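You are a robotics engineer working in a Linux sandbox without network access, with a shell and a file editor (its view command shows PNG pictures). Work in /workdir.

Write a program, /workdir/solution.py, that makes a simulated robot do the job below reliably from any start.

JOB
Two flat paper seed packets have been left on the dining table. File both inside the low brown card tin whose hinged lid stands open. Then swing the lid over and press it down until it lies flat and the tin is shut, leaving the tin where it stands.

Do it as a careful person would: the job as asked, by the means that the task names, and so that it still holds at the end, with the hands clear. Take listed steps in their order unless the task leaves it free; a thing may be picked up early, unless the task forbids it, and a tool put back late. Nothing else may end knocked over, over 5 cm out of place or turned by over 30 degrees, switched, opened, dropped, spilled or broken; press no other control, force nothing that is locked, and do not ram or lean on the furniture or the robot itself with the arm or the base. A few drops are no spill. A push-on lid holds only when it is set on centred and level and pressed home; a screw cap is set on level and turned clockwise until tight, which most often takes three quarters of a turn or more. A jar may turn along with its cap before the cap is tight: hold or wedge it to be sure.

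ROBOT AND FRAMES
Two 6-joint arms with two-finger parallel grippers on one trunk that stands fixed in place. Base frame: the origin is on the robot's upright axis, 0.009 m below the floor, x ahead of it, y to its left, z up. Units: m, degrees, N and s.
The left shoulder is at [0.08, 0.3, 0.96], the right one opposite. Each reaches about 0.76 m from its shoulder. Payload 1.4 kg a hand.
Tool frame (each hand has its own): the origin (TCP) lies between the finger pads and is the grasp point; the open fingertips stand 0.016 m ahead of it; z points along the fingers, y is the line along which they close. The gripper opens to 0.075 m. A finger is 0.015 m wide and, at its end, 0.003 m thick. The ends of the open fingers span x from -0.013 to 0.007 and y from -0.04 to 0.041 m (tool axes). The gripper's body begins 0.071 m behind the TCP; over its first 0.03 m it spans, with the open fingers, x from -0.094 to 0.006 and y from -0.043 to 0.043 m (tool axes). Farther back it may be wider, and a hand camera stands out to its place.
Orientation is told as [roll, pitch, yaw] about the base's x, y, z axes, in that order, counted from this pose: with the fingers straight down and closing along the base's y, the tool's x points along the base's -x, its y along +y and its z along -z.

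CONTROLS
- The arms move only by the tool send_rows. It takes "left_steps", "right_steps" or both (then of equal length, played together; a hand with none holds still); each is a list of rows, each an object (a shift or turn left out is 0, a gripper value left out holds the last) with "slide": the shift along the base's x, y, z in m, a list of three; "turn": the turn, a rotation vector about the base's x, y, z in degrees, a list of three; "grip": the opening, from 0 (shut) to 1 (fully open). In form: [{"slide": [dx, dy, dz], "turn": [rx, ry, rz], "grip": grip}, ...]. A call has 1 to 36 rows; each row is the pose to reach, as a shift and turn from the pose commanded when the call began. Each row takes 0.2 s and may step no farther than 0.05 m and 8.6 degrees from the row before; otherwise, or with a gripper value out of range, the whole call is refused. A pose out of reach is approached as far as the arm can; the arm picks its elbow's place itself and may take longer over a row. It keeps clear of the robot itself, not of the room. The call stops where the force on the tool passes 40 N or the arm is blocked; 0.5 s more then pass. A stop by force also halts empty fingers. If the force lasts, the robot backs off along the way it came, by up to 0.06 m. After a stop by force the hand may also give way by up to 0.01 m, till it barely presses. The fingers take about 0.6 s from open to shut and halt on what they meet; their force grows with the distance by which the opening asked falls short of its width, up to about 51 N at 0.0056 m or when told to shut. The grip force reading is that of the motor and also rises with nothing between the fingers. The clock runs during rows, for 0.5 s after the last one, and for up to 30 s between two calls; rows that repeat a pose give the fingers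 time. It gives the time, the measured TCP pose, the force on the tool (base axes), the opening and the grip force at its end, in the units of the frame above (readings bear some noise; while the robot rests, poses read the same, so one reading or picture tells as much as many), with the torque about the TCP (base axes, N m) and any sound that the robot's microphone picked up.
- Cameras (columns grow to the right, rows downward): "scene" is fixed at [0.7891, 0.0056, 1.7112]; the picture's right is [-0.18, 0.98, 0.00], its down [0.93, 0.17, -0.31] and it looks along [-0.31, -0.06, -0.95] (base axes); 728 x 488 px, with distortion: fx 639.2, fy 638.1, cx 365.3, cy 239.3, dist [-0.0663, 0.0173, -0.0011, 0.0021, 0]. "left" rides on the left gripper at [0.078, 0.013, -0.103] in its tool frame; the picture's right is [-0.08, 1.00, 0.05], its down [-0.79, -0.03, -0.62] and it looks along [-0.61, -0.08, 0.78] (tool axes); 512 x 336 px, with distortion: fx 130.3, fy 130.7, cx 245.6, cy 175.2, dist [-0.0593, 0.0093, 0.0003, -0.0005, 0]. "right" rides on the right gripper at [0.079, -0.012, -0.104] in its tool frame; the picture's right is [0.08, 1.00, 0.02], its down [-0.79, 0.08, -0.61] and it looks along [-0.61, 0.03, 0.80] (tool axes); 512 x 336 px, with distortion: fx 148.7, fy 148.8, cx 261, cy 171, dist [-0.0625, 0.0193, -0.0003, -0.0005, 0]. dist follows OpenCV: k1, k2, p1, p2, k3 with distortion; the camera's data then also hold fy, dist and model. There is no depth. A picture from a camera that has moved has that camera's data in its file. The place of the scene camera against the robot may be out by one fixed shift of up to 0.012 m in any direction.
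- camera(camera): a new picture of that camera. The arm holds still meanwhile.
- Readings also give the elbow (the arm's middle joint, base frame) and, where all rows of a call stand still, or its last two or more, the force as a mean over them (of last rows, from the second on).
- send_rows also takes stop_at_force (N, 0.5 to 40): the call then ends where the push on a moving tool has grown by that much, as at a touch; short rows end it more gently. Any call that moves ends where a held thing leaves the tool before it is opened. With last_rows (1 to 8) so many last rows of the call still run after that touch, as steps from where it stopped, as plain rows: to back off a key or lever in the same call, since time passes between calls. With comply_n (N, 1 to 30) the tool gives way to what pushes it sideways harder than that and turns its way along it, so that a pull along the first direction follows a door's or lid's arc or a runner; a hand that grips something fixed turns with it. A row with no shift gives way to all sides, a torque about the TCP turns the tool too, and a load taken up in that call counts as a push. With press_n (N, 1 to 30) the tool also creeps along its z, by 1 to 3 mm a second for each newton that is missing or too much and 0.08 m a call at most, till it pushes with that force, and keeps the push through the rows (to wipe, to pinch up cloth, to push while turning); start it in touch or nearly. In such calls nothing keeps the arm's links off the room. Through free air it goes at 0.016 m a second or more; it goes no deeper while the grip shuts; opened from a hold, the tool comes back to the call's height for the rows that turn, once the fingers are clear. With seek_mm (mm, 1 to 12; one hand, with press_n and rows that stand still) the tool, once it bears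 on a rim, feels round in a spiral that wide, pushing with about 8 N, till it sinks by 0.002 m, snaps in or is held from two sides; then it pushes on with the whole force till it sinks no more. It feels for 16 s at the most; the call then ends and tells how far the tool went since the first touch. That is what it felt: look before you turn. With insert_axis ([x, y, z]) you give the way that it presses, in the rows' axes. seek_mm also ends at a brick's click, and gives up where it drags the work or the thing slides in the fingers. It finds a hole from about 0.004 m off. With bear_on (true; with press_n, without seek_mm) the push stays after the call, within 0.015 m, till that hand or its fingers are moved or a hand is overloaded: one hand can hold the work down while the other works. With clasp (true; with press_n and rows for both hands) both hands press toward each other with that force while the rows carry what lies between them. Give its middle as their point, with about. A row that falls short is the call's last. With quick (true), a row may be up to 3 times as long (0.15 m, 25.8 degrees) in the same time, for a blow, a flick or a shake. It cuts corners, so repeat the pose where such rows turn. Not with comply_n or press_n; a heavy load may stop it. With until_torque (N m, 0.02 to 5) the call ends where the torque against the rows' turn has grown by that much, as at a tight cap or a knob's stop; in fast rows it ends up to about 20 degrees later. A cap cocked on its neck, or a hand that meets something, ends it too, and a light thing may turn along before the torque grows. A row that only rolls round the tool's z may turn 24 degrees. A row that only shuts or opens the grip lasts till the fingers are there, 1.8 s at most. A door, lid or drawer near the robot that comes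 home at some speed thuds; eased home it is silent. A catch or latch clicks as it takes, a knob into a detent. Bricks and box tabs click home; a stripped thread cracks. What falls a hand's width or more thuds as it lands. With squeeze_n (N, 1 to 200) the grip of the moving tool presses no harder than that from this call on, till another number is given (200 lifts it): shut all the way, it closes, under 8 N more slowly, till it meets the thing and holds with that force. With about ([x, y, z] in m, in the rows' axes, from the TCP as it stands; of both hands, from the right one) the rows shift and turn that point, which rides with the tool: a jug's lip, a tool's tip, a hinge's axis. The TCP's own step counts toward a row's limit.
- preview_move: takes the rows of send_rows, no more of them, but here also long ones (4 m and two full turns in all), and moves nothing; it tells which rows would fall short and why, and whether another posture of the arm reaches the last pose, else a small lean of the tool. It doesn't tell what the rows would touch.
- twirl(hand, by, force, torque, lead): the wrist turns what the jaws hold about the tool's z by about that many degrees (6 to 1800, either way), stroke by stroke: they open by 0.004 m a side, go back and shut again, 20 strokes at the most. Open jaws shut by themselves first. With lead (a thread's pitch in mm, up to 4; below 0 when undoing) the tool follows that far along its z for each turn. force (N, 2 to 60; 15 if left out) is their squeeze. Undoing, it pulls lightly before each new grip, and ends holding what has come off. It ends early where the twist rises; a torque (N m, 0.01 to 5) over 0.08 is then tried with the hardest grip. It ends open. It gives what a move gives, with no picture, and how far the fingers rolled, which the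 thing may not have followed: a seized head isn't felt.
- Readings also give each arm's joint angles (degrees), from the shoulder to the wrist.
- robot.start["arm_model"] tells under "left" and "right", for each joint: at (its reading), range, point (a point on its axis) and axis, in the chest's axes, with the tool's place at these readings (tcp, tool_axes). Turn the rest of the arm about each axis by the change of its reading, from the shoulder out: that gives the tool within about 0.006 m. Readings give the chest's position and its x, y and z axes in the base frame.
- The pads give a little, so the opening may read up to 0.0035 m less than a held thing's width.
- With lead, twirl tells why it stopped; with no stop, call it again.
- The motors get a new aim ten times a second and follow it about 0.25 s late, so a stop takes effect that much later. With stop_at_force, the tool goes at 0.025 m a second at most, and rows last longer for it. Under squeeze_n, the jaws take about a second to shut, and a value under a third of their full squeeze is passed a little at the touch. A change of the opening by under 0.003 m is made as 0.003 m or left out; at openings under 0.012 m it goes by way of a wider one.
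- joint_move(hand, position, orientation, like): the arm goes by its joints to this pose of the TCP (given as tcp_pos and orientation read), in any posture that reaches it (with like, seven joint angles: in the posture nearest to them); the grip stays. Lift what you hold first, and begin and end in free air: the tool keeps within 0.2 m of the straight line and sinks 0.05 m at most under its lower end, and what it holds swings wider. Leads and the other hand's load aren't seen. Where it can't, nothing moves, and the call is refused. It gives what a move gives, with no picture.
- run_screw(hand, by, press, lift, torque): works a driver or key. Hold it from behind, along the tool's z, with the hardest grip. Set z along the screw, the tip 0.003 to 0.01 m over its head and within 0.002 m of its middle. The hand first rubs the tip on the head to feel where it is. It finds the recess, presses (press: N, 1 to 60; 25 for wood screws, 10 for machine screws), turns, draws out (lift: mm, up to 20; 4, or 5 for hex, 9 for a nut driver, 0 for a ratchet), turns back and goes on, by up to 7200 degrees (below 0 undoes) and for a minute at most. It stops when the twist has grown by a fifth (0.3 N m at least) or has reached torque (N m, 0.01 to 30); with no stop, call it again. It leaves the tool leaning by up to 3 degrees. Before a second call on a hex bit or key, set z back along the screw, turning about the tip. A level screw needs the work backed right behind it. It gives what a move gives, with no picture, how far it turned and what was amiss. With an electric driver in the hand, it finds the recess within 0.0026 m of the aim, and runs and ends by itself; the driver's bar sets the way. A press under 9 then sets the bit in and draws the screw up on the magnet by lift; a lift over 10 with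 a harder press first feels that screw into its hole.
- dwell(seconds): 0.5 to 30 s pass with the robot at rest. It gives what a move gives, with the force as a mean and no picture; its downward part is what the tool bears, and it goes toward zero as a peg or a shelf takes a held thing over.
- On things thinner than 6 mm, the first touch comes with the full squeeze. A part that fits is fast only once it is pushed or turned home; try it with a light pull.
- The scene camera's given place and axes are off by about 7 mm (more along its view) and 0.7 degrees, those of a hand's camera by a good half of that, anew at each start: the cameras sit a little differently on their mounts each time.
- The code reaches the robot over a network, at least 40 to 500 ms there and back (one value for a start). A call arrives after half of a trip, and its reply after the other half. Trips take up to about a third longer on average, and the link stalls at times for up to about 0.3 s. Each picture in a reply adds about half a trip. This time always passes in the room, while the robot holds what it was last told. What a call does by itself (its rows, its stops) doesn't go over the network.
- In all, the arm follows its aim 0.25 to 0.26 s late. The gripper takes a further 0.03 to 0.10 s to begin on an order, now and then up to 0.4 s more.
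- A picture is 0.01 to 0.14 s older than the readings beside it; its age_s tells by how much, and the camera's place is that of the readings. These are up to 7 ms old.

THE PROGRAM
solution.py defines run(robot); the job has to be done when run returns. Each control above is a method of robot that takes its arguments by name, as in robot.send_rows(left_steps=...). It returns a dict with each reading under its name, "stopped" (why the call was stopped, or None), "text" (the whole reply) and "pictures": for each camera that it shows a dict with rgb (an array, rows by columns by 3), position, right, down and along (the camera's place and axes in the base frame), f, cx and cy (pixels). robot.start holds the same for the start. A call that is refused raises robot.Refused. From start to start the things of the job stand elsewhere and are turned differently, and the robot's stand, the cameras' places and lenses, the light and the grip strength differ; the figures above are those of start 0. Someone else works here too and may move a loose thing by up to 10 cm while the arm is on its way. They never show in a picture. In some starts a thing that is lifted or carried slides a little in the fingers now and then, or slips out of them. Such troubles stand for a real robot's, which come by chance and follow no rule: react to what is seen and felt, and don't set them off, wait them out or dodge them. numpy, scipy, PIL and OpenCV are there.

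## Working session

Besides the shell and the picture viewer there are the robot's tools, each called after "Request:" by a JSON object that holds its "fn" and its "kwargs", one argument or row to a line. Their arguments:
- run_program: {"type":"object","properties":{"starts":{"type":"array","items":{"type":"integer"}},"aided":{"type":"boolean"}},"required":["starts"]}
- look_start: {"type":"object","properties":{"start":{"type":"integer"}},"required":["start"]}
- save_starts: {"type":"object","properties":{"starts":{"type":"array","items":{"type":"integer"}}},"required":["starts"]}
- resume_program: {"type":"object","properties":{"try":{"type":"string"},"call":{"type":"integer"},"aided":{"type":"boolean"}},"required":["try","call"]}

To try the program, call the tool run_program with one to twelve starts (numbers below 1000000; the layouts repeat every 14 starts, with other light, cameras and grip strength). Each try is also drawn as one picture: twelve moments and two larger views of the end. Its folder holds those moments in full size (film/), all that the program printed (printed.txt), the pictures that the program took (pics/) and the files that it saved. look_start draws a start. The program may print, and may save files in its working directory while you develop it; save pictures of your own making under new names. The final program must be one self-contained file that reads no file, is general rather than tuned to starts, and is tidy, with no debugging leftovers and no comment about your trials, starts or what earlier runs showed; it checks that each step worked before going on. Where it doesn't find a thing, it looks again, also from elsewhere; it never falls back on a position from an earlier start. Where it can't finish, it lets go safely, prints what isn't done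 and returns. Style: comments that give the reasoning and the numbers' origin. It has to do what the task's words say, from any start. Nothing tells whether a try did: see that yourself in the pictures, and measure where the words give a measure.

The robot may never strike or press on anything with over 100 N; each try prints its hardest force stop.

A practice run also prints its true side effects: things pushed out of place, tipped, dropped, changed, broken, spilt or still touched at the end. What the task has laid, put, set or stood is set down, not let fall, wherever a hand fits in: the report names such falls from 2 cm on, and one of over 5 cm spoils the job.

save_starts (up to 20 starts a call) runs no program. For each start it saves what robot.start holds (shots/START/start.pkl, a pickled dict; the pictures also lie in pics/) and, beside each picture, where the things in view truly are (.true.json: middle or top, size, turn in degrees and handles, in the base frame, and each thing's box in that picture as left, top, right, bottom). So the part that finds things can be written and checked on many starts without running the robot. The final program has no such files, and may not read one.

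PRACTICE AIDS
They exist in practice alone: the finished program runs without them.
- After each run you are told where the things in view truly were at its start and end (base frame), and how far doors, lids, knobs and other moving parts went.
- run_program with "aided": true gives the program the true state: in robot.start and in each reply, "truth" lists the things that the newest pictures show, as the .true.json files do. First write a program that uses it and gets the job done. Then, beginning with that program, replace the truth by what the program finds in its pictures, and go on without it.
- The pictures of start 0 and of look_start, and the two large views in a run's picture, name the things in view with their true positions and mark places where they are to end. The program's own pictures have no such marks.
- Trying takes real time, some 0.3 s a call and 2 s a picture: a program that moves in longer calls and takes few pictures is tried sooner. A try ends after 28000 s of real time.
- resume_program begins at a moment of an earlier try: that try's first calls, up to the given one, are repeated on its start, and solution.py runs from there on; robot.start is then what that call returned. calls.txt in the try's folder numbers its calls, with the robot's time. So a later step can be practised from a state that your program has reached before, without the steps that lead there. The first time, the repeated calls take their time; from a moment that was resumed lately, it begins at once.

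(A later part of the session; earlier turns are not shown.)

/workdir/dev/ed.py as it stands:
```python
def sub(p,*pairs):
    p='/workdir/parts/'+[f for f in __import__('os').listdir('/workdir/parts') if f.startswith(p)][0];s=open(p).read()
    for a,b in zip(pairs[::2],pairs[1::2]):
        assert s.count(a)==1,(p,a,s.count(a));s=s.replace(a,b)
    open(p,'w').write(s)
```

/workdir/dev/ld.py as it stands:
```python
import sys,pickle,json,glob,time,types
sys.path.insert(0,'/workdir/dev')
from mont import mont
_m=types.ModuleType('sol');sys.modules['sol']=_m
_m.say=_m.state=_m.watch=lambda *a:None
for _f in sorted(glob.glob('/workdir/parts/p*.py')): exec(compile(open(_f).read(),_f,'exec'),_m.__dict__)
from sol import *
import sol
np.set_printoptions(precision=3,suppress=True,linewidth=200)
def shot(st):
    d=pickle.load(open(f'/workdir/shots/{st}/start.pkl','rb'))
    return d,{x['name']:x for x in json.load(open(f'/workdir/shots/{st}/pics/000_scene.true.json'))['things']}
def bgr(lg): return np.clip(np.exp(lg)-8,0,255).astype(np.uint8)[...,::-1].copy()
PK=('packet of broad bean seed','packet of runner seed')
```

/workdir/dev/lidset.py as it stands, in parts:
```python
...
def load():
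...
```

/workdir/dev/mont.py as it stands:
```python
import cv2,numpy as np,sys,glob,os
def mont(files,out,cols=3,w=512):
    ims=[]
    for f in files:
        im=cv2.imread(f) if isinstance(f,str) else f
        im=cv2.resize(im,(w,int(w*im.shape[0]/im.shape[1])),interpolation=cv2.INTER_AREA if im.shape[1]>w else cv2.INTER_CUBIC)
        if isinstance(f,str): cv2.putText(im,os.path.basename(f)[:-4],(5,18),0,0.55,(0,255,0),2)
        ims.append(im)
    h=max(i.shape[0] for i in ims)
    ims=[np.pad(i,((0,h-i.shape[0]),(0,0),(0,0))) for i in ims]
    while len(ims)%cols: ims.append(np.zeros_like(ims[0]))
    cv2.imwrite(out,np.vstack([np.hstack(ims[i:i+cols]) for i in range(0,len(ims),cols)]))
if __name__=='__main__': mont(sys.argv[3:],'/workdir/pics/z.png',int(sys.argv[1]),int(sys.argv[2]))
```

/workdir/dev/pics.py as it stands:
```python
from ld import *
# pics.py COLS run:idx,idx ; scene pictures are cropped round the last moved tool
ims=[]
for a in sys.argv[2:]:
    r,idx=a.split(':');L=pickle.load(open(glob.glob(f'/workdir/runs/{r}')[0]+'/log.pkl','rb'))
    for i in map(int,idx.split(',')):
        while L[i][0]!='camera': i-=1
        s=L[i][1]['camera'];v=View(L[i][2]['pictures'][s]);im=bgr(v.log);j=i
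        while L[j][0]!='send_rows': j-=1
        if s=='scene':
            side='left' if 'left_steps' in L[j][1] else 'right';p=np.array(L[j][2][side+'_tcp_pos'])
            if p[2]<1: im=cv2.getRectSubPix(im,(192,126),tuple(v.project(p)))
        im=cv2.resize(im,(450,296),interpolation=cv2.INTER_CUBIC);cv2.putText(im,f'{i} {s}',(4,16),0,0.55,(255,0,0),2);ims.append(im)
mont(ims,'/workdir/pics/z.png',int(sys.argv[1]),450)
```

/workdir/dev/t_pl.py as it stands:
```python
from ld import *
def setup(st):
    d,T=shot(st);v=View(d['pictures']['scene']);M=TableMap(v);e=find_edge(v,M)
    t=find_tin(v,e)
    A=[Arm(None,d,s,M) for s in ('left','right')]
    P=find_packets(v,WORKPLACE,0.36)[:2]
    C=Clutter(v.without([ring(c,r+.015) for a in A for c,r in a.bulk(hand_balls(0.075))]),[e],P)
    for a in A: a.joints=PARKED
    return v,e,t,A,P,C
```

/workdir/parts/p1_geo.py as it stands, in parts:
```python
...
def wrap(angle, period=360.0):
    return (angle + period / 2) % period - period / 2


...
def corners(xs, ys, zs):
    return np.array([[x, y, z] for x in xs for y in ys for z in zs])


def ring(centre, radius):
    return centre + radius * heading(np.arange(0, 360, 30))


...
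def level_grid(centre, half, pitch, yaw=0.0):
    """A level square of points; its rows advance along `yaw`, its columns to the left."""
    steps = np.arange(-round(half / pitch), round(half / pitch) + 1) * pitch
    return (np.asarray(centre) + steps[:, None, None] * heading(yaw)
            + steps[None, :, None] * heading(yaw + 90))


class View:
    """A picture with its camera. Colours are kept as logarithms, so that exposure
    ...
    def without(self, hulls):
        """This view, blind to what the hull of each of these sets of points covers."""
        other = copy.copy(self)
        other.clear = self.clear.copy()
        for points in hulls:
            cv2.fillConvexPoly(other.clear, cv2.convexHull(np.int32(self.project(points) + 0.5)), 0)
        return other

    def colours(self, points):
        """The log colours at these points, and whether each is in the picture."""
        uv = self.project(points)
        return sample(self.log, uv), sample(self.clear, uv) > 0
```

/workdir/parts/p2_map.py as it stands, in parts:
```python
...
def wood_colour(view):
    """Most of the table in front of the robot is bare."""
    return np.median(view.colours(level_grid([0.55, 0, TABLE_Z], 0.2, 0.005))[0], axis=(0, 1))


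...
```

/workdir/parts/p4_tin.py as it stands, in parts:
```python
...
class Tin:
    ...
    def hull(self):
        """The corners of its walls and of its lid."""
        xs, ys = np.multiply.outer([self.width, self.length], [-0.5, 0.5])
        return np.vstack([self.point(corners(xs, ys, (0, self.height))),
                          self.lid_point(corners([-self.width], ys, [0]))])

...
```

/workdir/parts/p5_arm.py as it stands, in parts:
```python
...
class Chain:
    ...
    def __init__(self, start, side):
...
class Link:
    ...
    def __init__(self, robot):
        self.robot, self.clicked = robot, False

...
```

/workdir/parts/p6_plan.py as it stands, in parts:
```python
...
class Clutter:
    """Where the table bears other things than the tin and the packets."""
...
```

View /workdir/pics/z.png

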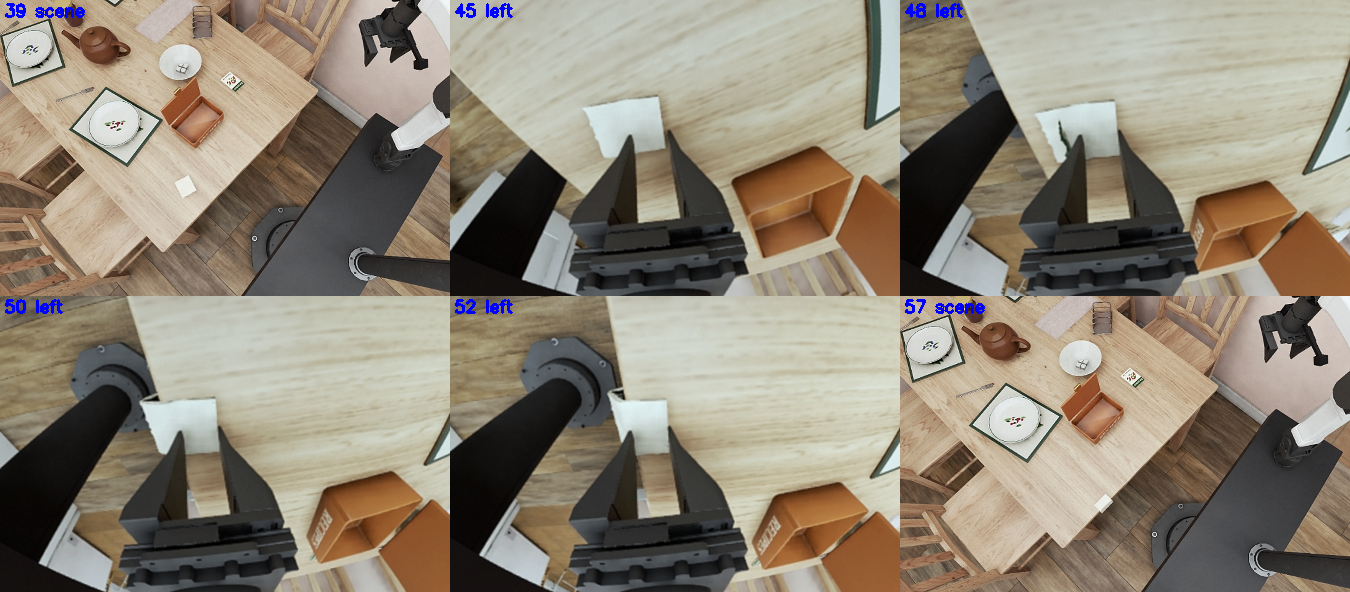

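```bash
cd /workdir/dev && cat > touch.py <<'EOF'
from ld import *
for r in sorted(sum((glob.glob(f'/workdir/runs/{a}*') for a in sys.argv[1:]),[])):
    L=pickle.load(open(r+'/log.pkl','rb'));p=None;o_=[]
    for i,(n,k,o) in enumerate(L):
        T={x['name']:x for x in o.get('truth',[])}
        if 'recipes tin' in T and 'recipes tin lid' in T:
            q=np.r_[np.array(T['recipes tin']['centre'][:2])*1000,T['recipes tin']['yaw'],T['recipes tin lid']['now']]
            if p is not None and ((abs(q[3]-p[3])>0.25 and q[3]>60) or np.abs(wrap(q-p))[:3].max()>1.5): o_.append((j,i,wrap(q-p).round(1)))
            p,j=q,i
    if o_: print(r[14:],o_)
EOF
python touch.py 016 018 019 020; grep -v " look\|track" ../runs/020_start77/out.txt | cut -c1-140 | sed -n 1,40p
```

```text
016_start16 [(97, 98, array([ 0. ,  0. ,  0. , -1.3]))]
020_start76 [(48, 49, array([ 0. ,  2. , -1. ,  0.1]))]
020_start77 [(22, 23, array([0., 0., 0., 1.]))]
3   tin 0.90 T[0.454 -0.040 21.9 0.169 94.2]
3 survey [E[-41.3 0.268 [-0.016 0.600]]] filed 0 False [P[0.587 0.129 304 0.73] P[0.421 -0.235 151 0.73]]
3 plan left cost 0.23 [-21.2 65.0 68.3 -1.4 -0.301 0.005 0.032 0.000] [[45 71 47 99 99] 11]
12 drag tip [60 550 3] w29.6 0.100 F [-9 0 2]  rel [14 1 11] z [3 2 2 1 2]
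14 drag tip [29 556 3] w29.6 0.000 F [7 -1 0]  rel [13 -1 13] z [2 2 1 3 3]
16 drag tip [23 558 3] w29.6 0.000 F [5 -1 0]  rel [13 -1 13] z [2 1 1 2 2]
21 plan right cost 1.75 [0.554 94.4 22.6 -8.2 0.067] [[6 20 11 42 99] 7]
30 gripped tip [-5 558 1] w1.9 9.8 F [-6 -7 3]  rel [33 11 12] z [5 1 14 8 1]
32 lifted tip [61 557 90] w1.9 10.2 F [6 6 -4]  rel [21 32 16] z [76 83 104 56 60] exp [21 0 12] [104 83 96 74]
32 plan right cost 0.46 [29.5 67.3 -81.1 -0.013 -0.004] [[17 12 15 99 99] 29]
34 over tip [104 301 118] w2.1 9.9 F [0 1 1]  rel [23 19 17] z [111 95 140 120 89] exp [21 0 12] [144 96 144 96]
39 down tip [91 281 25] w2.1 9.8 F [4 3 -2]  rel [34 6 14] z [25 7 46 45 7] exp [21 0 12] [51 3 51 3]
43 out tip [88 265 116] w25.0 0.000 F [0 -2 -3]  rel [39 39 119] z [7 8 9 6 9]
44 empty tip [88 266 118] w0.0 32.5 F [3 1 -1]  rel [40 41 120] z [7 8 9 6 9]
47   tin 0.83 T[0.454 -0.041 21.8 0.169 95.1]
47   changed 1197
47 survey  filed 1 False [P[0.421 -0.235 151 0.73]]
47 plan right cost -0.00 [98.1 68.3 -180.0 0.262] [[99 99 99 90 89] 34]
53   side 0.902 0.231
53 side E[48.7 -0.119 [-0.568 -0.268]]
53 plan right cost 0.29 [-12.1 89.0 93.7 -0.835 -0.899 -0.015 -0.009 0.000] [[38 55 94 24 73] 25]
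64 SETBACK the packet is no longer where it was
67   tin 0.84 T[0.454 -0.041 21.8 0.169 95.1]
67 survey  filed 1 False [P[0.298 -0.315 229 0.69]]
67 plan right cost 0.07 [114.7 90.0 86.4 0.911 0.235 0.017 0.007 -0.012] [[38 99 99 24 99] 28]
76 drag tip [72 -423 6] w30.0 0.100 F [4 2 2]  rel [1 -3 17] z [2 2 3 2 2]
78 drag tip [29 -412 6] w30.0 0.000 F [3 2 3]  rel [0 -1 17] z [2 2 1 3 2]
80 drag tip [23 -409 5] w30.0 0.100 F [-2 0 7]  rel [-3 -2 16] z [2 2 2 1 2]
84 plan right cost 2.63 [-0.414 89.7 38.4 2.7 0.086] [[13 99 99 20 99] 5]
92 gripped tip [-8 -408 -3] w1.7 53.6 F [-1 -1 0]  rel [33 -1 0] z [6 4 -6 12 16]
94 lifted tip [77 -414 97] w1.9 12.0 F [0 -1 -2]  rel [19 20 2] z [87 56 87 111 75] exp [29 0 8] [91 123 82 113]
94 plan right cost 1.48 [44.3 67.6 -68.8 -0.014 -0.007] [[16 12 15 99 -25] 28]
97 over tip [413 -364 113] w2.1 10.7 F [-3 -1 1]  rel [24 20 9] z [110 94 124 119 75] exp [29 0 8] [92 141 92 141]
102 down tip [401 -355 21] w2.1 10.7 F [3 2 -2]  rel [31 10 4] z [26 8 46 41 7] exp [29 0 8] [1 50 2 50]
106 out tip [383 -355 112] w25.0 0.000 F [0 -1 -3]  rel [22 37 114] z [7 10 6 6 7]
107 empty tip [385 -356 115] w0.0 0.100 F [2 1 -2]  rel [24 41 116] z [7 10 6 6 7]
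110   tin 0.81 T[0.454 -0.041 21.8 0.169 95.2]
110   changed 1494
110 survey  filed 2 False []
111 plan left cost 0.05 [-76.7 21.5 -105.3 0.098 0.000 0.000] [[83 33 16 99 22] 26]
```

```bash
cd /workdir && for r in runs/01[689]* runs/020*; do s=${r##*start}; echo "$((s%14)) ${r:5:3}_$s $(grep -m1 survey $r/out.txt | sed 's/.*E\[[^[]*\[//; s/\].*//')"; done | sort -n -s -k1,1 | awk '{if($1!=p)printf "\n%s: ",$1; p=$1; printf "%s[%s %s] ",$2,$3,$4}'; cd dev; python pics.py 3 020_start77:3 020_start70:3 020_start71:3 020_start73:3 020_start78:3 020_start65:3
```

```text
016_14[-0.208 0.408] 019_56[-0.320 0.416] 020_70[-0.336 0.392] 
1: 016_15[-0.392 0.360] 019_57[-0.344 0.144] 020_71[-0.376 0.304] 
2: 016_16[-0.368 0.408] 018_30[-0.328 0.408] 019_58[-0.304 0.416] 020_72[-0.344 0.440] 
3: 016_17[-0.304 0.384] 019_59[-0.280 0.360] 020_73[-0.344 0.392] 
4: 016_18[-0.288 0.360] 019_60[-0.296 0.280] 020_74[-0.304 0.360] 
5: 016_19[-0.336 0.352] 019_61[-0.344 0.352] 020_75[-0.376 0.344] 
6: 016_20[-0.344 0.344] 019_62[-0.296 0.360] 020_76[-0.336 0.360] 
7: 018_21[-0.008 0.640] 018_35[0.032 0.648] 018_49[-0.040 0.648] 018_7[-0.024 0.656] 019_63[0.008 0.544] 020_77[-0.016 0.600] 
8: 016_22[-0.368 0.288] 018_22[-0.368 0.288] 018_36[-0.368 0.296] 019_64[-0.464 0.312] 020_78[-0.392 0.312] 
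9: 016_23[-0.360 0.304] 018_37[-0.360 0.240] 019_65[-0.288 0.336] 020_65[-0.288 0.336] 
10: 016_24[-0.352 0.208] 019_66[-0.112 0.352] 020_66[-0.344 0.360] 
11: 016_25[-0.432 0.176] 019_67[-0.328 0.296] 020_81[-0.440 0.344] 
12: 018_26[-0.232 0.296] 
13: 016_27[-0.464 0.224] 018_41[-0.360 0.304] 
```

View /workdir/pics/z.png

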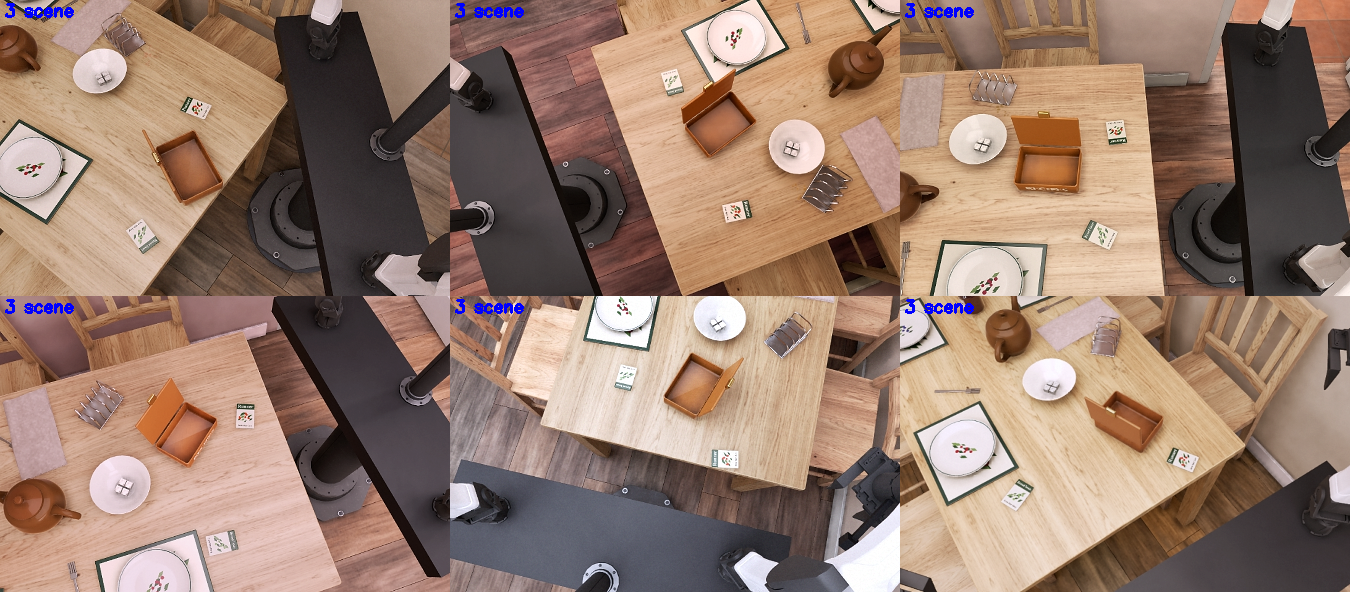

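```bash
cd /workdir/dev && cat > wall.py <<'EOF'
from ld import *
ims=[]
for lay in range(14):
    g=level_grid([0.3,0,0.009],1.1,0.008);A=[]
    for st in range(lay,100,14):
        d,T=shot(st)
        for cam in ('scene',):
            v=View(d['pictures'][cam]).without([corners((-0.08,0.16),(-0.43,0.43),(0.82,0.865))]);c,s=v.colours(g);c=c-wood_colour(v)+np.log([210,180,140]);c[~s]=np.nan;A.append(c)
    import warnings;warnings.simplefilter('ignore')
    im=bgr(np.nan_to_num(np.nanmedian(A,0)))[::-1,::-1].copy();n=len(im)//2
    for s in (1,-1):
        cv2.circle(im,(int(n-s*0.49/.008),int(n-(0.29-0.3)/.008)),9,(255,0,0),1);cv2.line(im,(int(n-s*0.65/.008),n-40),(int(n-s*0.65/.008),n+40),(0,255,0),1)
    cv2.putText(im,str(lay),(4,16),0,0.6,(255,255,0),2);ims.append(im[30:230])
mont(ims,'/workdir/pics/z.png',4,345)
EOF
python wall.py
```

```text
(no output)
```

View /workdir/pics/z.png

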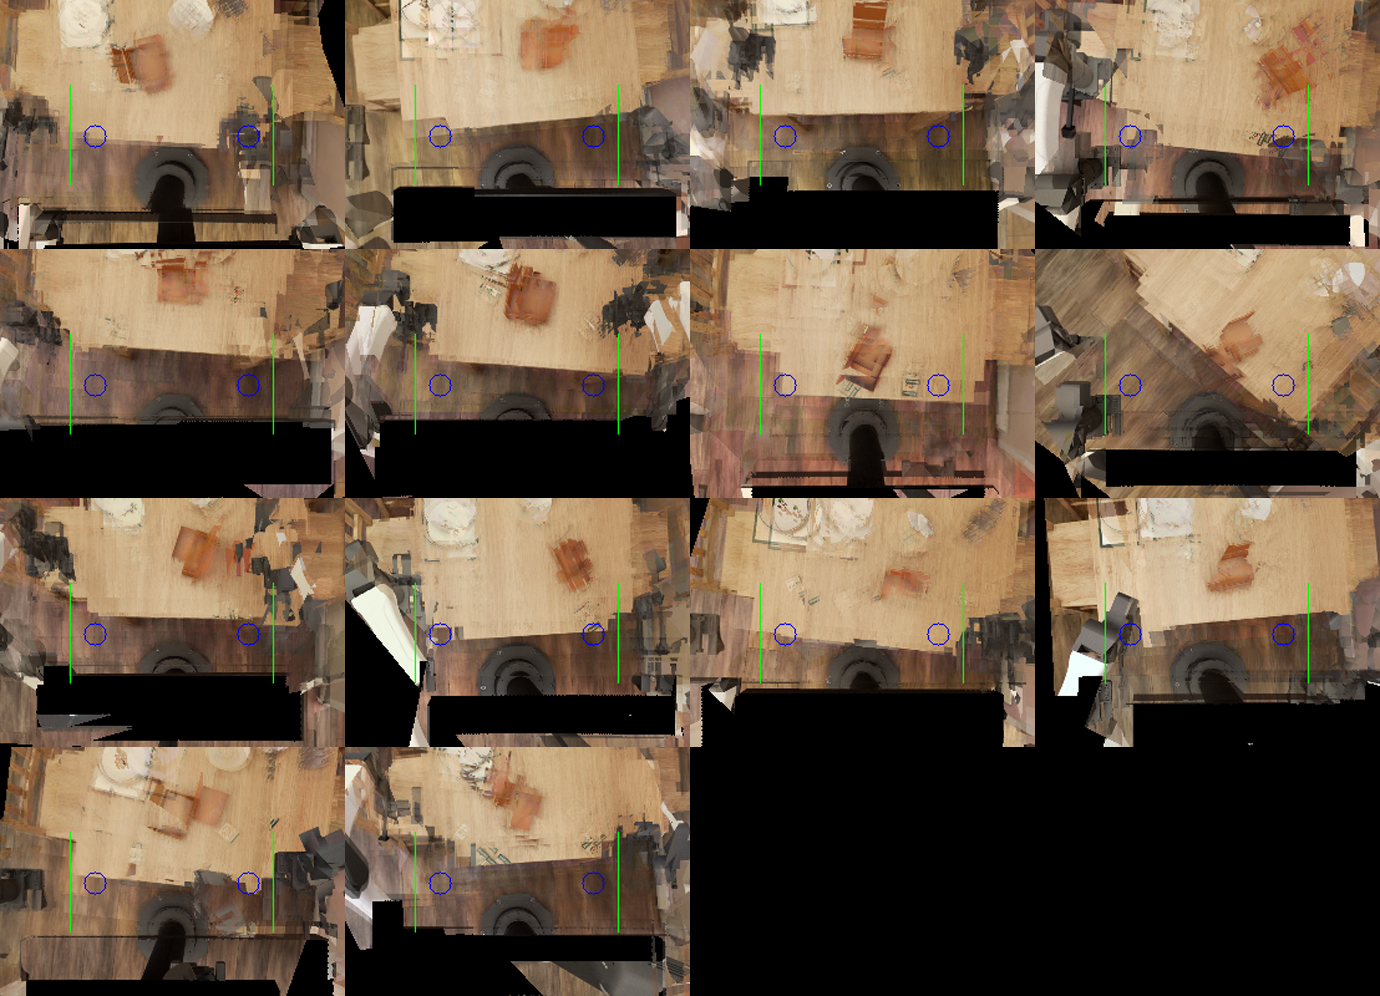

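```bash
cd /workdir/dev && python - <<'EOF'
from ed import sub
sub('p6','''    def __init__(self, scene, edges, packets):''','''    def __init__(self, scene, edges, tin, packets):''',
'''        colours, shown = scene.without(ring(p.centre, 0.06) for p in packets).colours(self.grid)
''','''        known = [tin.hull(), *(ring(p.centre, 0.06) for p in packets)]
        colours, shown = scene.without(known).colours(self.grid)
''')
sub('p7','Clutter(self.scenes[-1], self.edges, self.packets)','Clutter(self.scenes[-1], self.edges, self.tin, self.packets)','Clutter(scene, self.edges, self.packets)','Clutter(scene, self.edges, self.tin, self.packets)')
EOF
sed -i 's/,\[e\],P)/,[e],t,P)/' t_pl.py
cd ..; for s in 56 57 58 59 60 61 62 63 64 65 66 67; do grep -m2 " tin \|survey" runs/019_start$s/out.txt | sed 's/.*T\[/T[/; s/.*\[E/E/; s/filed.*//' | tr '\n' ' '; echo; done; for s in 26 41; do grep -m2 " tin \|survey" runs/018_start$s/out.txt | sed 's/.*T\[/T[/; s/.*\[E/E/; s/filed.*//' | tr '\n' ' '; echo; done
```

```text
T[0.653 0.013 105.3 0.172 96.6] E[-1.8 0.374 [-0.320 0.416]]]  
T[0.661 0.050 -89.9 0.162 99.9] E[5.7 0.384 [-0.344 0.144]]]  
T[0.529 0.008 -5.1 0.160 87.6] E[1.4 0.291 [-0.304 0.416]]]  
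T[0.563 -0.169 -54.4 0.154 103.5] E[-6.2 0.311 [-0.280 0.360]]]  
T[0.634 -0.058 -0.582 0.159 91.2] E[-3.8 0.404 [-0.296 0.280]]]  
T[0.545 -0.049 79.4 0.170 100.2] E[-4.7 0.315 [-0.344 0.352]]]  
T[0.572 -0.011 64.1 0.157 100.9] E[-2.7 0.360 [-0.296 0.360]]]  
T[0.449 -0.018 22.3 0.165 93.0] E[-41.3 0.252 [0.008 0.544]]]  
T[0.530 -0.103 -107.6 0.163 104.7] E[-1.1 0.308 [-0.464 0.312]]]  
T[0.564 -0.105 115.4 0.164 98.6] E[3.5 0.313 [-0.288 0.336]]]  
T[0.527 -0.101 -12.6 0.154 89.5] E[-6.9 0.307 [-0.112 0.352]]]  
T[0.509 0.077 13.0 0.154 102.0] E[5.3 0.347 [-0.328 0.296]]]  
T[0.601 -0.066 72.0 0.157 106.4] E[-6.3 0.352 [-0.232 0.296]]]  
T[0.582 0.019 76.0 0.169 103.9] E[3.5 0.372 [-0.360 0.304]]]  
```

```bash
cd /workdir && cat dev/build.sh && wc -l parts/*.py && ls runs | tail -20
```

```text
#!/bin/bash
cd /workdir
if [ "$1" = final ]; then cat parts/p*.py | grep -v '#D$' > solution.py; else cat parts/p*.py dev/hook.py $1 > solution.py; fi
python -m py_compile solution.py
  204 parts/p1_geo.py
  202 parts/p2_map.py
  150 parts/p3_packet.py
  220 parts/p4_tin.py
  344 parts/p5_arm.py
  311 parts/p6_plan.py
  374 parts/p7_job.py
 1805 total
019_start60
019_start61
019_start62
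019_start63
019_start64
019_start65
019_start66
019_start67
020_start65
020_start66
020_start70
020_start71
020_start72
020_start73
020_start74
020_start75
020_start76
020_start77
020_start78
020_start81
```

```bash
cd /workdir && cat parts/p1*.py parts/p2*.py
```

```text
"""File two seed packets in the card tin and shut its lid.

A packet is too thin to be pinched off the table, and squeezing it edge to edge would buckle
it. So one hand slides it until an end juts over the table's edge, and a hand takes that end
by its faces and lays the packet on the tin's floor. Shut fingers then swing the lid over and
press it until its catch clicks.

The arms' readings are off by up to some centimetres at the fingertips. Everything is therefore
worked out in the scene camera's map of the table, and each hand finds itself in that map by
the wood grain that its own camera sees. After every step, and after every setback, the arms
draw back and the next step is chosen from a new picture.

Units: m, degrees and N.
"""

import copy
from contextlib import suppress
from dataclasses import astuple, dataclass, replace
from functools import partial

import cv2
import numpy as np
from numpy.linalg import norm
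from scipy.interpolate import interp1d
from scipy.spatial.distance import cdist
from scipy.spatial.transform import Rotation, Slerp

UP = np.array([0.0, 0.0, 1.0])
FINGERS_DOWN = np.diag([-1.0, 1.0, -1.0])  # the tool's axes at roll, pitch and yaw 0
RANDOM = np.random.default_rng(0)

# The map's plane, at a dining table's usual height. The true height drops out, because the
# hands measure their own height over that plane with their cameras.
TABLE_Z = 0.75
PACKET_LENGTH, PACKET_WIDTH, PACKET_THICK = 0.078, 0.052, 0.005  # true to some percent
WORKPLACE, WORK_REACH = np.array([0.5, 0.0, TABLE_Z + PACKET_THICK]), 0.45  # where the arms get
FULL_OPENING = 0.075
TIP = np.array([0.0055, 0.0, 0.016])     # midway between the fingers' very ends, tool frame
CAMERA = np.array([0.083, 0.0, -0.107])  # about where a hand's camera sits, tool frame


class Setback(Exception):
    """A step did not work; the job takes stock and tries again."""


class DeadEnd(Exception):
    """Trying again will not help."""


# ---------------------------------------------------------------- geometry

def turn(vector):
    """The rotation matrix of a rotation vector."""
    return Rotation.from_rotvec(np.asarray(vector, float), degrees=True).as_matrix()


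def turn_vector(matrix):
    return Rotation.from_matrix(matrix).as_rotvec(degrees=True)


def nearest_rotation(matrix):
    """Readings are rounded, so their axes are made orthonormal again."""
    u, _, vt = np.linalg.svd(np.array(matrix, float))
    return u @ vt


def tool_axes(yaw, pitch, spin):
    """Fingers along a heading and pitched down (90: straight down). At a spin of 0 or 180
    their tips are level with each other, at 90 or -90 one lies over the other."""
    angles = np.stack(np.broadcast_arrays(yaw, pitch - 90, -spin), axis=-1)
    tools = Rotation.from_euler("ZYZ", angles.reshape(-1, 3), degrees=True).as_matrix()
    return tools.reshape(angles.shape + (3,)) @ FINGERS_DOWN


def heading(yaw):
    return np.stack([np.cos(np.radians(yaw)), np.sin(np.radians(yaw)), 0.0 * yaw], axis=-1)


def bearing(vector):
    return np.degrees(np.arctan2(vector[1], vector[0]))


def wrap(angle, period=360.0):
    return (angle + period / 2) % period - period / 2


def apply(matrices, vectors):
    return (matrices @ vectors[..., None])[..., 0]


def corners(xs, ys, zs):
    return np.array([[x, y, z] for x in xs for y in ys for z in zs])


def ring(centre, radius):
    return centre + radius * heading(np.arange(0, 360, 30))


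def box_gap(points, low, high):
    """Distance from a box, negative inside it."""
    out = np.moveaxis(np.maximum(low - points, points - high), -1, 0).copy()
    return norm(np.maximum(out, 0), axis=0) + np.minimum(out.max(axis=0), 0)


def angle_about(axis, start, end):
    """The turn about a unit axis that takes one vector round to the other's side."""
    return np.degrees(np.arctan2(np.cross(start, end) @ axis,
                                 (start * end).sum(axis=-1) - (start @ axis) * (end @ axis)))


def eased(steps):
    """Shares of a way, up to 1, that start and end gently and never advance by over 1/steps."""
    share = np.linspace(0, 1, int(1.5 * steps) + 3)[1:]
    return share * share * (3 - 2 * share)


def robust_fit(residuals, x, spread, rounds=5):
    """Gauss-Newton with Cauchy weights; gives the unknowns and their covariance. Residuals are
    in units of their noise, and `spread` is how far each unknown is expected to lie from zero."""
    prior = 1 / np.asarray(spread) ** 2
    for _ in range(rounds):
        r = residuals(x)
        steps = np.diag(np.asarray(spread) * 1e-3)
        jac = np.stack([(residuals(x + s) - r) / s.sum() for s in steps], axis=1)
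        weight = 1 / (1 + r * r)
        covariance = np.linalg.inv(jac.T @ (weight[:, None] * jac) + np.diag(prior))
        x = x - covariance @ (jac.T @ (weight * r) + prior * x)
    return x, covariance


# ---------------------------------------------------------------- pictures

def blur(image, sigma):
    return cv2.GaussianBlur(image.astype(np.float32), (0, 0), sigma)


def sample(image, uv):
    """Bilinear lookup at an array of pixel places of any shape."""
    flat = uv.reshape(uv.shape[0], -1, 2).astype(np.float32)
    out = cv2.remap(image, flat, None, cv2.INTER_LINEAR, borderMode=cv2.BORDER_REPLICATE)
    return out.reshape(uv.shape[:-1] + image.shape[2:])


def edge_sense(colours, faint):
    """Near 1 on edges between rows, near -1 on those between columns, and
    near 0 where the colour changes by less than `faint` from cell to cell."""
    along, across = ((g * g).sum(axis=2) for g in np.gradient(blur(colours, 0.7), axis=(0, 1)))
    return (along - across) / (along + across + faint ** 2)


def without_specks(mask, size):
    """The parts of a mask that are at least this many cells wide."""
    return cv2.morphologyEx(np.uint8(mask), cv2.MORPH_OPEN, np.ones((size, size)))


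def level_grid(centre, half, pitch, yaw=0.0):
    """A level square of points; its rows advance along `yaw`, its columns to the left."""
    steps = np.arange(-round(half / pitch), round(half / pitch) + 1) * pitch
    return (np.asarray(centre) + steps[:, None, None] * heading(yaw)
            + steps[None, :, None] * heading(yaw + 90))


class View:
    """A picture with its camera. Colours are kept as logarithms, so that exposure
    and colour cast drop out of all differences."""

    def __init__(self, picture):
        self.log = np.log(np.asarray(picture["rgb"], np.float32) + 8)  # 8 tames the noise in black
        self.position = np.array(picture["position"], float)
        self.axes = nearest_rotation([picture[k] for k in ("right", "down", "along")]).T
        self.focal = np.array([picture["f"], picture.get("fy", picture["f"])])
        self.middle = np.array([picture["cx"], picture["cy"]])
        self.distortion = np.array(picture.get("dist", np.zeros(5)), float)
        self.clear = np.zeros(self.log.shape[:2], np.uint8)
        self.clear[2:-2, 2:-2] = 1

    def moved(self, position, rotation):
        other = copy.copy(self)
        other.position, other.axes = position, rotation @ self.axes
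        return other

    def project(self, points):
        local = (points - self.position) @ self.axes
        depth = np.maximum(local[..., 2], 1e-3)
        x, y = local[..., 0] / depth, local[..., 1] / depth
        k1, k2, p1, p2, k3 = self.distortion
        # The bounds keep points from far outside the picture from folding back into it.
        r2 = np.minimum(x * x + y * y, 8.0)
        gain = np.maximum(1 + r2 * (k1 + r2 * (k2 + r2 * k3)), 0.5)
        gain += 2 * np.clip(p1 * y + p2 * x, -0.02, 0.02)
        return np.stack([x * gain + p2 * r2, y * gain + p1 * r2], -1) * self.focal + self.middle

    def without(self, hulls):
        """This view, blind to what the hull of each of these sets of points covers."""
        other = copy.copy(self)
        other.clear = self.clear.copy()
        for points in hulls:
            cv2.fillConvexPoly(other.clear, cv2.convexHull(np.int32(self.project(points) + 0.5)), 0)
        return other

    def colours(self, points):
        """The log colours at these points, and whether each is in the picture."""
        uv = self.project(points)
        return sample(self.log, uv), sample(self.clear, uv) > 0


# ---------------------------------------------------------------- the table as a map

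GRAIN_PITCH = 0.00125  # a little finer than a pixel of the scene camera
SIDE_LENGTH = 0.3      # an arm gets about this far round a corner of the table


def wood_colour(view):
    """Most of the table in front of the robot is bare."""
    return np.median(view.colours(level_grid([0.55, 0, TABLE_Z], 0.2, 0.005))[0], axis=(0, 1))


def coolness(tone):
    """Blue over red. Wood and tin are both warmer in colour than paper or green ink."""
    return tone[..., 2] - tone[..., 0]


def redness(tone):
    """Of a colour less the wood's: 0.4 to 1 for the tin's walls, under 0.15 for the table."""
    return np.clip(tone @ [1.0, -0.5, -0.5], 0.12, 0.7)


def wood_grain(colours, shown, mostly_wood):
    """The fine pattern of the bare table top in a rectified picture, and where that is."""
    red, green, blue = np.moveaxis(blur(colours, 1), -1, 0)
    grey = colours.mean(axis=2)
    tone = np.dstack([red - blue, red - green, (red + green + blue) / 3])
    sure = shown & mostly_wood & (grey > np.log(70))  # brighter than the black fingers
    if not sure.any():
        return np.zeros_like(grey), np.zeros_like(grey)
    # The bounds take in the wood's own shades, and the arms' shadows on it.
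    wood = shown & np.all(np.abs(tone - np.median(tone[sure], axis=0)) < [0.22, 0.11, 0.45], -1)
    wood &= np.abs(blur(grey, 1) - blur(grey, 3)) < 0.09  # outlines are bolder than grain
    wood = cv2.erode(wood.astype(np.float32), np.ones((7, 7)))

    def local_mean(image, sigma):
        return blur(image * wood, sigma) / (blur(wood, sigma) + 1e-6)

    grain = (local_mean(grey, 1) - local_mean(grey, 4)) * wood
    grain /= np.sqrt(local_mean(grain ** 2, 10) + 0.004 ** 2)
    return np.clip(grain, -2.5, 2.5).astype(np.float32), wood


class TableMap:
    """The wood grain as the scene camera sees it. Matching a hand camera's picture to it
    tells where that camera truly is among the things that the scene camera found."""

    def __init__(self, scene):
        self.grid = level_grid([0.55, 0, TABLE_Z], 0.8, GRAIN_PITCH)
        self.grain = np.zeros(self.grid.shape[:2], np.float32)
        self.wood = np.zeros_like(self.grain)
        self.add(scene)

    def add(self, scene):
        """Fill in what earlier pictures did not show."""
        ahead = (np.abs(self.grid[..., 0] - 0.58) < 0.12) & (np.abs(self.grid[..., 1]) < 0.25)
        grain, wood = wood_grain(*scene.colours(self.grid), ahead)
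        self.grain = np.where(self.wood > 0, self.grain, grain)
        self.wood = np.maximum(self.wood, wood)

    def matches(self, view, centre, search):
        """Patches of grain within 0.2 m of a place: where the view puts them, where the map has
        them, and a weight matrix, as a patch is pinned better across the grain than along it."""
        half, k = 160, 20 if search > 10 else 14  # a wide search needs larger patches
        corner = np.round((centre - self.grid[0, 0])[:2] / GRAIN_PITCH).astype(int) - half
        i0, j0 = np.clip(corner, search, len(self.grid) - 2 * half - search - 1)
        area = np.s_[i0:i0 + 2 * half, j0:j0 + 2 * half]
        grid = self.grid[area]
        colours, shown = view.colours(grid)
        # Grain seen at less than 27 degrees over the table is smeared.
        shown &= norm(grid - view.position, axis=2) < 2.2 * (view.position[2] - TABLE_Z)
        grain, wood = wood_grain(colours, shown, self.wood[area] > 0)

        def around(i, j, n):
            return np.s_[i - n:i + n + 1, j - n:j + n + 1]

        found = []
        for i in range(k, 2 * half - k, 12):
            for j in range(k, 2 * half - k, 12):
                if (wood[around(i, j, k)].mean() < 0.5
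                        or self.wood[around(i + i0, j + j0, k)].mean() < 0.3):
                    continue
                fit = cv2.matchTemplate(self.grain[around(i + i0, j + j0, k + search)],
                                        grain[around(i, j, k)], cv2.TM_CCORR_NORMED)
                _, top, _, (b, a) = cv2.minMaxLoc(fit)
                if top < 0.35 or min(a, b) < 1 or max(a, b) >= 2 * search:
                    continue
                e = fit[around(a, b, 1)].astype(float)
                mixed = (e[0, 2] + e[2, 0] - e[2, 2] - e[0, 0]) / 4
                sharpness = np.array([[2 * top - e[2, 1] - e[0, 1], mixed],
                                      [mixed, 2 * top - e[1, 2] - e[1, 0]]])
                if np.linalg.det(sharpness) < 1e-9:
                    continue
                rest = np.linalg.solve(2 * sharpness, [e[2, 1] - e[0, 1], e[1, 2] - e[1, 0]])
                shift = (np.array([a, b]) - search + rest) * GRAIN_PITCH
                weight = top * np.linalg.cholesky(sharpness / np.trace(sharpness)).T
                found.append((grid[i, j], grid[i, j, :2] + shift, weight))
        return found

    def register(self, placed, x, centre, least):
        """Fit a picture to the grain round a place. `placed` turns the unknowns x, each in units
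        of its doubt, into a view. Gives them with their covariance if `least` patches agree."""
        def misses(x):
            view = placed(x)
            ways = rays @ view.axes.T
            hits = view.position + ways * (TABLE_Z - view.position[2]) / ways[:, 2:]
            return apply(weights, hits[:, :2] - mapped).ravel() / 0.0004  # a third of a cell

        for search in (36, 6, 3):  # cells: from 45 mm down
            view = placed(x)
            found = self.matches(view, centre, search)
            if len(found) < 10:
                return None
            seen, mapped, weights = map(np.array, zip(*found))
            if search > 10:  # a wide search also finds chance likenesses
                _, agree = cv2.estimateAffine2D(seen[:, :2] * 1000, mapped * 1000,
                                                ransacReprojThreshold=4.0)
                if agree.sum() < 6:
                    return None
                seen, mapped, weights = (a[agree.ravel() > 0] for a in (seen, mapped, weights))
            rays = (seen - view.position) @ view.axes
            x, covariance = robust_fit(misses, x, np.ones(len(x)), rounds=8)
        good = norm(misses(x).reshape(-1, 2), axis=1) < 1.5
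        self.dbg = (int(good.sum()), len(good), round(norm(x), 1))  #D
        return (x, covariance) if good.sum() >= least and good.mean() >= 0.7 else None


@dataclass
class Edge:
    """An edge of the table's top."""
    yaw: float       # of the direction that leads from it onto the table
    distance: float  # from the robot's axis
    ends: tuple      # how far it runs to the right (negative) and to the left

    def point(self, along, inward=0.0):
        return (np.multiply.outer(self.distance + inward, heading(self.yaw))
                + np.multiply.outer(along, heading(self.yaw + 90)) + TABLE_Z * UP)

    def inward(self, points):
        return points @ heading(self.yaw) - self.distance

    def along(self, points):
        return points @ heading(self.yaw + 90)


def find_edge(view, table):
    """The edge that faces the robot, or None: the longest step from dark floor up to wood."""
    def steps(yaw, distances, places, gap):
        points = (distances[:, None, None] * heading(yaw) + TABLE_Z * UP
                  + places[None, :, None] * heading(yaw + 90))
        near, far = (view.colours(points + s * heading(yaw))[0].mean(axis=2) for s in (-gap, gap))
        cells = (points + 0.016 * heading(yaw) - table.grid[0, 0])[..., 1::-1] / GRAIN_PITCH
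        return np.exp(far) - np.exp(near), far - near, sample(table.wood, cells)

    distances, places = np.arange(0.15, 0.55, 0.003), np.arange(-0.8, 0.8, 0.008)
    lines = []
    for yaw in range(-60, 61):
        _, ratio, wood = steps(yaw, distances, places, 0.006)
        length = (np.clip(ratio, -0.3, 0.3) * wood).sum(axis=1)
        lines.append((length.max(), yaw, distances[length.argmax()]))
    _, yaw, distance = max(lines)

    offsets = np.arange(-0.012, 0.0121, 0.0005)
    rise, ratio, wood = steps(yaw, distance + offsets, places, 0.0015)
    seen = (ratio.max(axis=0) > 0.12) & (wood[len(offsets) // 2] > 0.5)
    places, offsets = places[seen], offsets[rise.argmax(axis=0)][seen]
    line = np.zeros(2)
    for noise in (0.003, 0.001):
        line, _ = robust_fit(lambda x: (x[0] + x[1] * places - offsets) / noise, line, [0.01, 0.05])
    places = places[np.abs(line[0] + line[1] * places - offsets) < 0.002]
    # Lone hits are chairs and floorboards that happen to cross the line.
    places = places[(np.abs(places - places[:, None]) < 0.05).sum(axis=1) >= 6]
    if len(places) < 25:  # less than 0.2 m of edge
        return None
    return Edge(yaw - np.degrees(line[1]), distance + line[0], (places.min(), places.max()))


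def find_side(views, front, sign):
    """The edge round the front one's right (1) or left (-1) corner, or None. Chair seats look
    like the table, but only a step in its own plane is at the same place in most views."""
    places = front.ends[sign < 0] - sign * np.arange(-0.02, 0.22, 0.001)
    grid = front.point(places[:, None], np.arange(0, SIDE_LENGTH, 0.002)[None])
    steps = []
    for view in views:
        colours, shown = view.colours(grid)
        grey = blur(colours.mean(axis=2), 1)
        # A step is sharp, unlike a shadow, and lasts, unlike a streak of the grain.
        steps.append(np.minimum(1.5 * (grey[8:-12] - grey[12:-8]), grey[:-20] - grey[20:])
                     * shown[:-20] * shown[20:])
    shares, places = np.clip(np.median(steps, axis=0) / 0.1 - 1, 0, 1).mean(axis=1), places[10:-10]
    peak = np.abs(places - places[shares.argmax()]) < 0.008
    say("  side", shares.max(), shares[~peak].max())  #D
    if shares.max() < max(0.4, 2 * shares[~peak].max()):
        return None
    ends = sorted(-sign * (front.distance + np.array([0, SIDE_LENGTH])))
    return Edge(front.yaw + 90 * sign, sign * np.average(places, weights=peak * shares ** 4), ends)


def on_table(edges, points):
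    """How far points lie inside the nearest of these edges."""
    return np.min([edge.inward(points) for edge in edges], axis=0)
```

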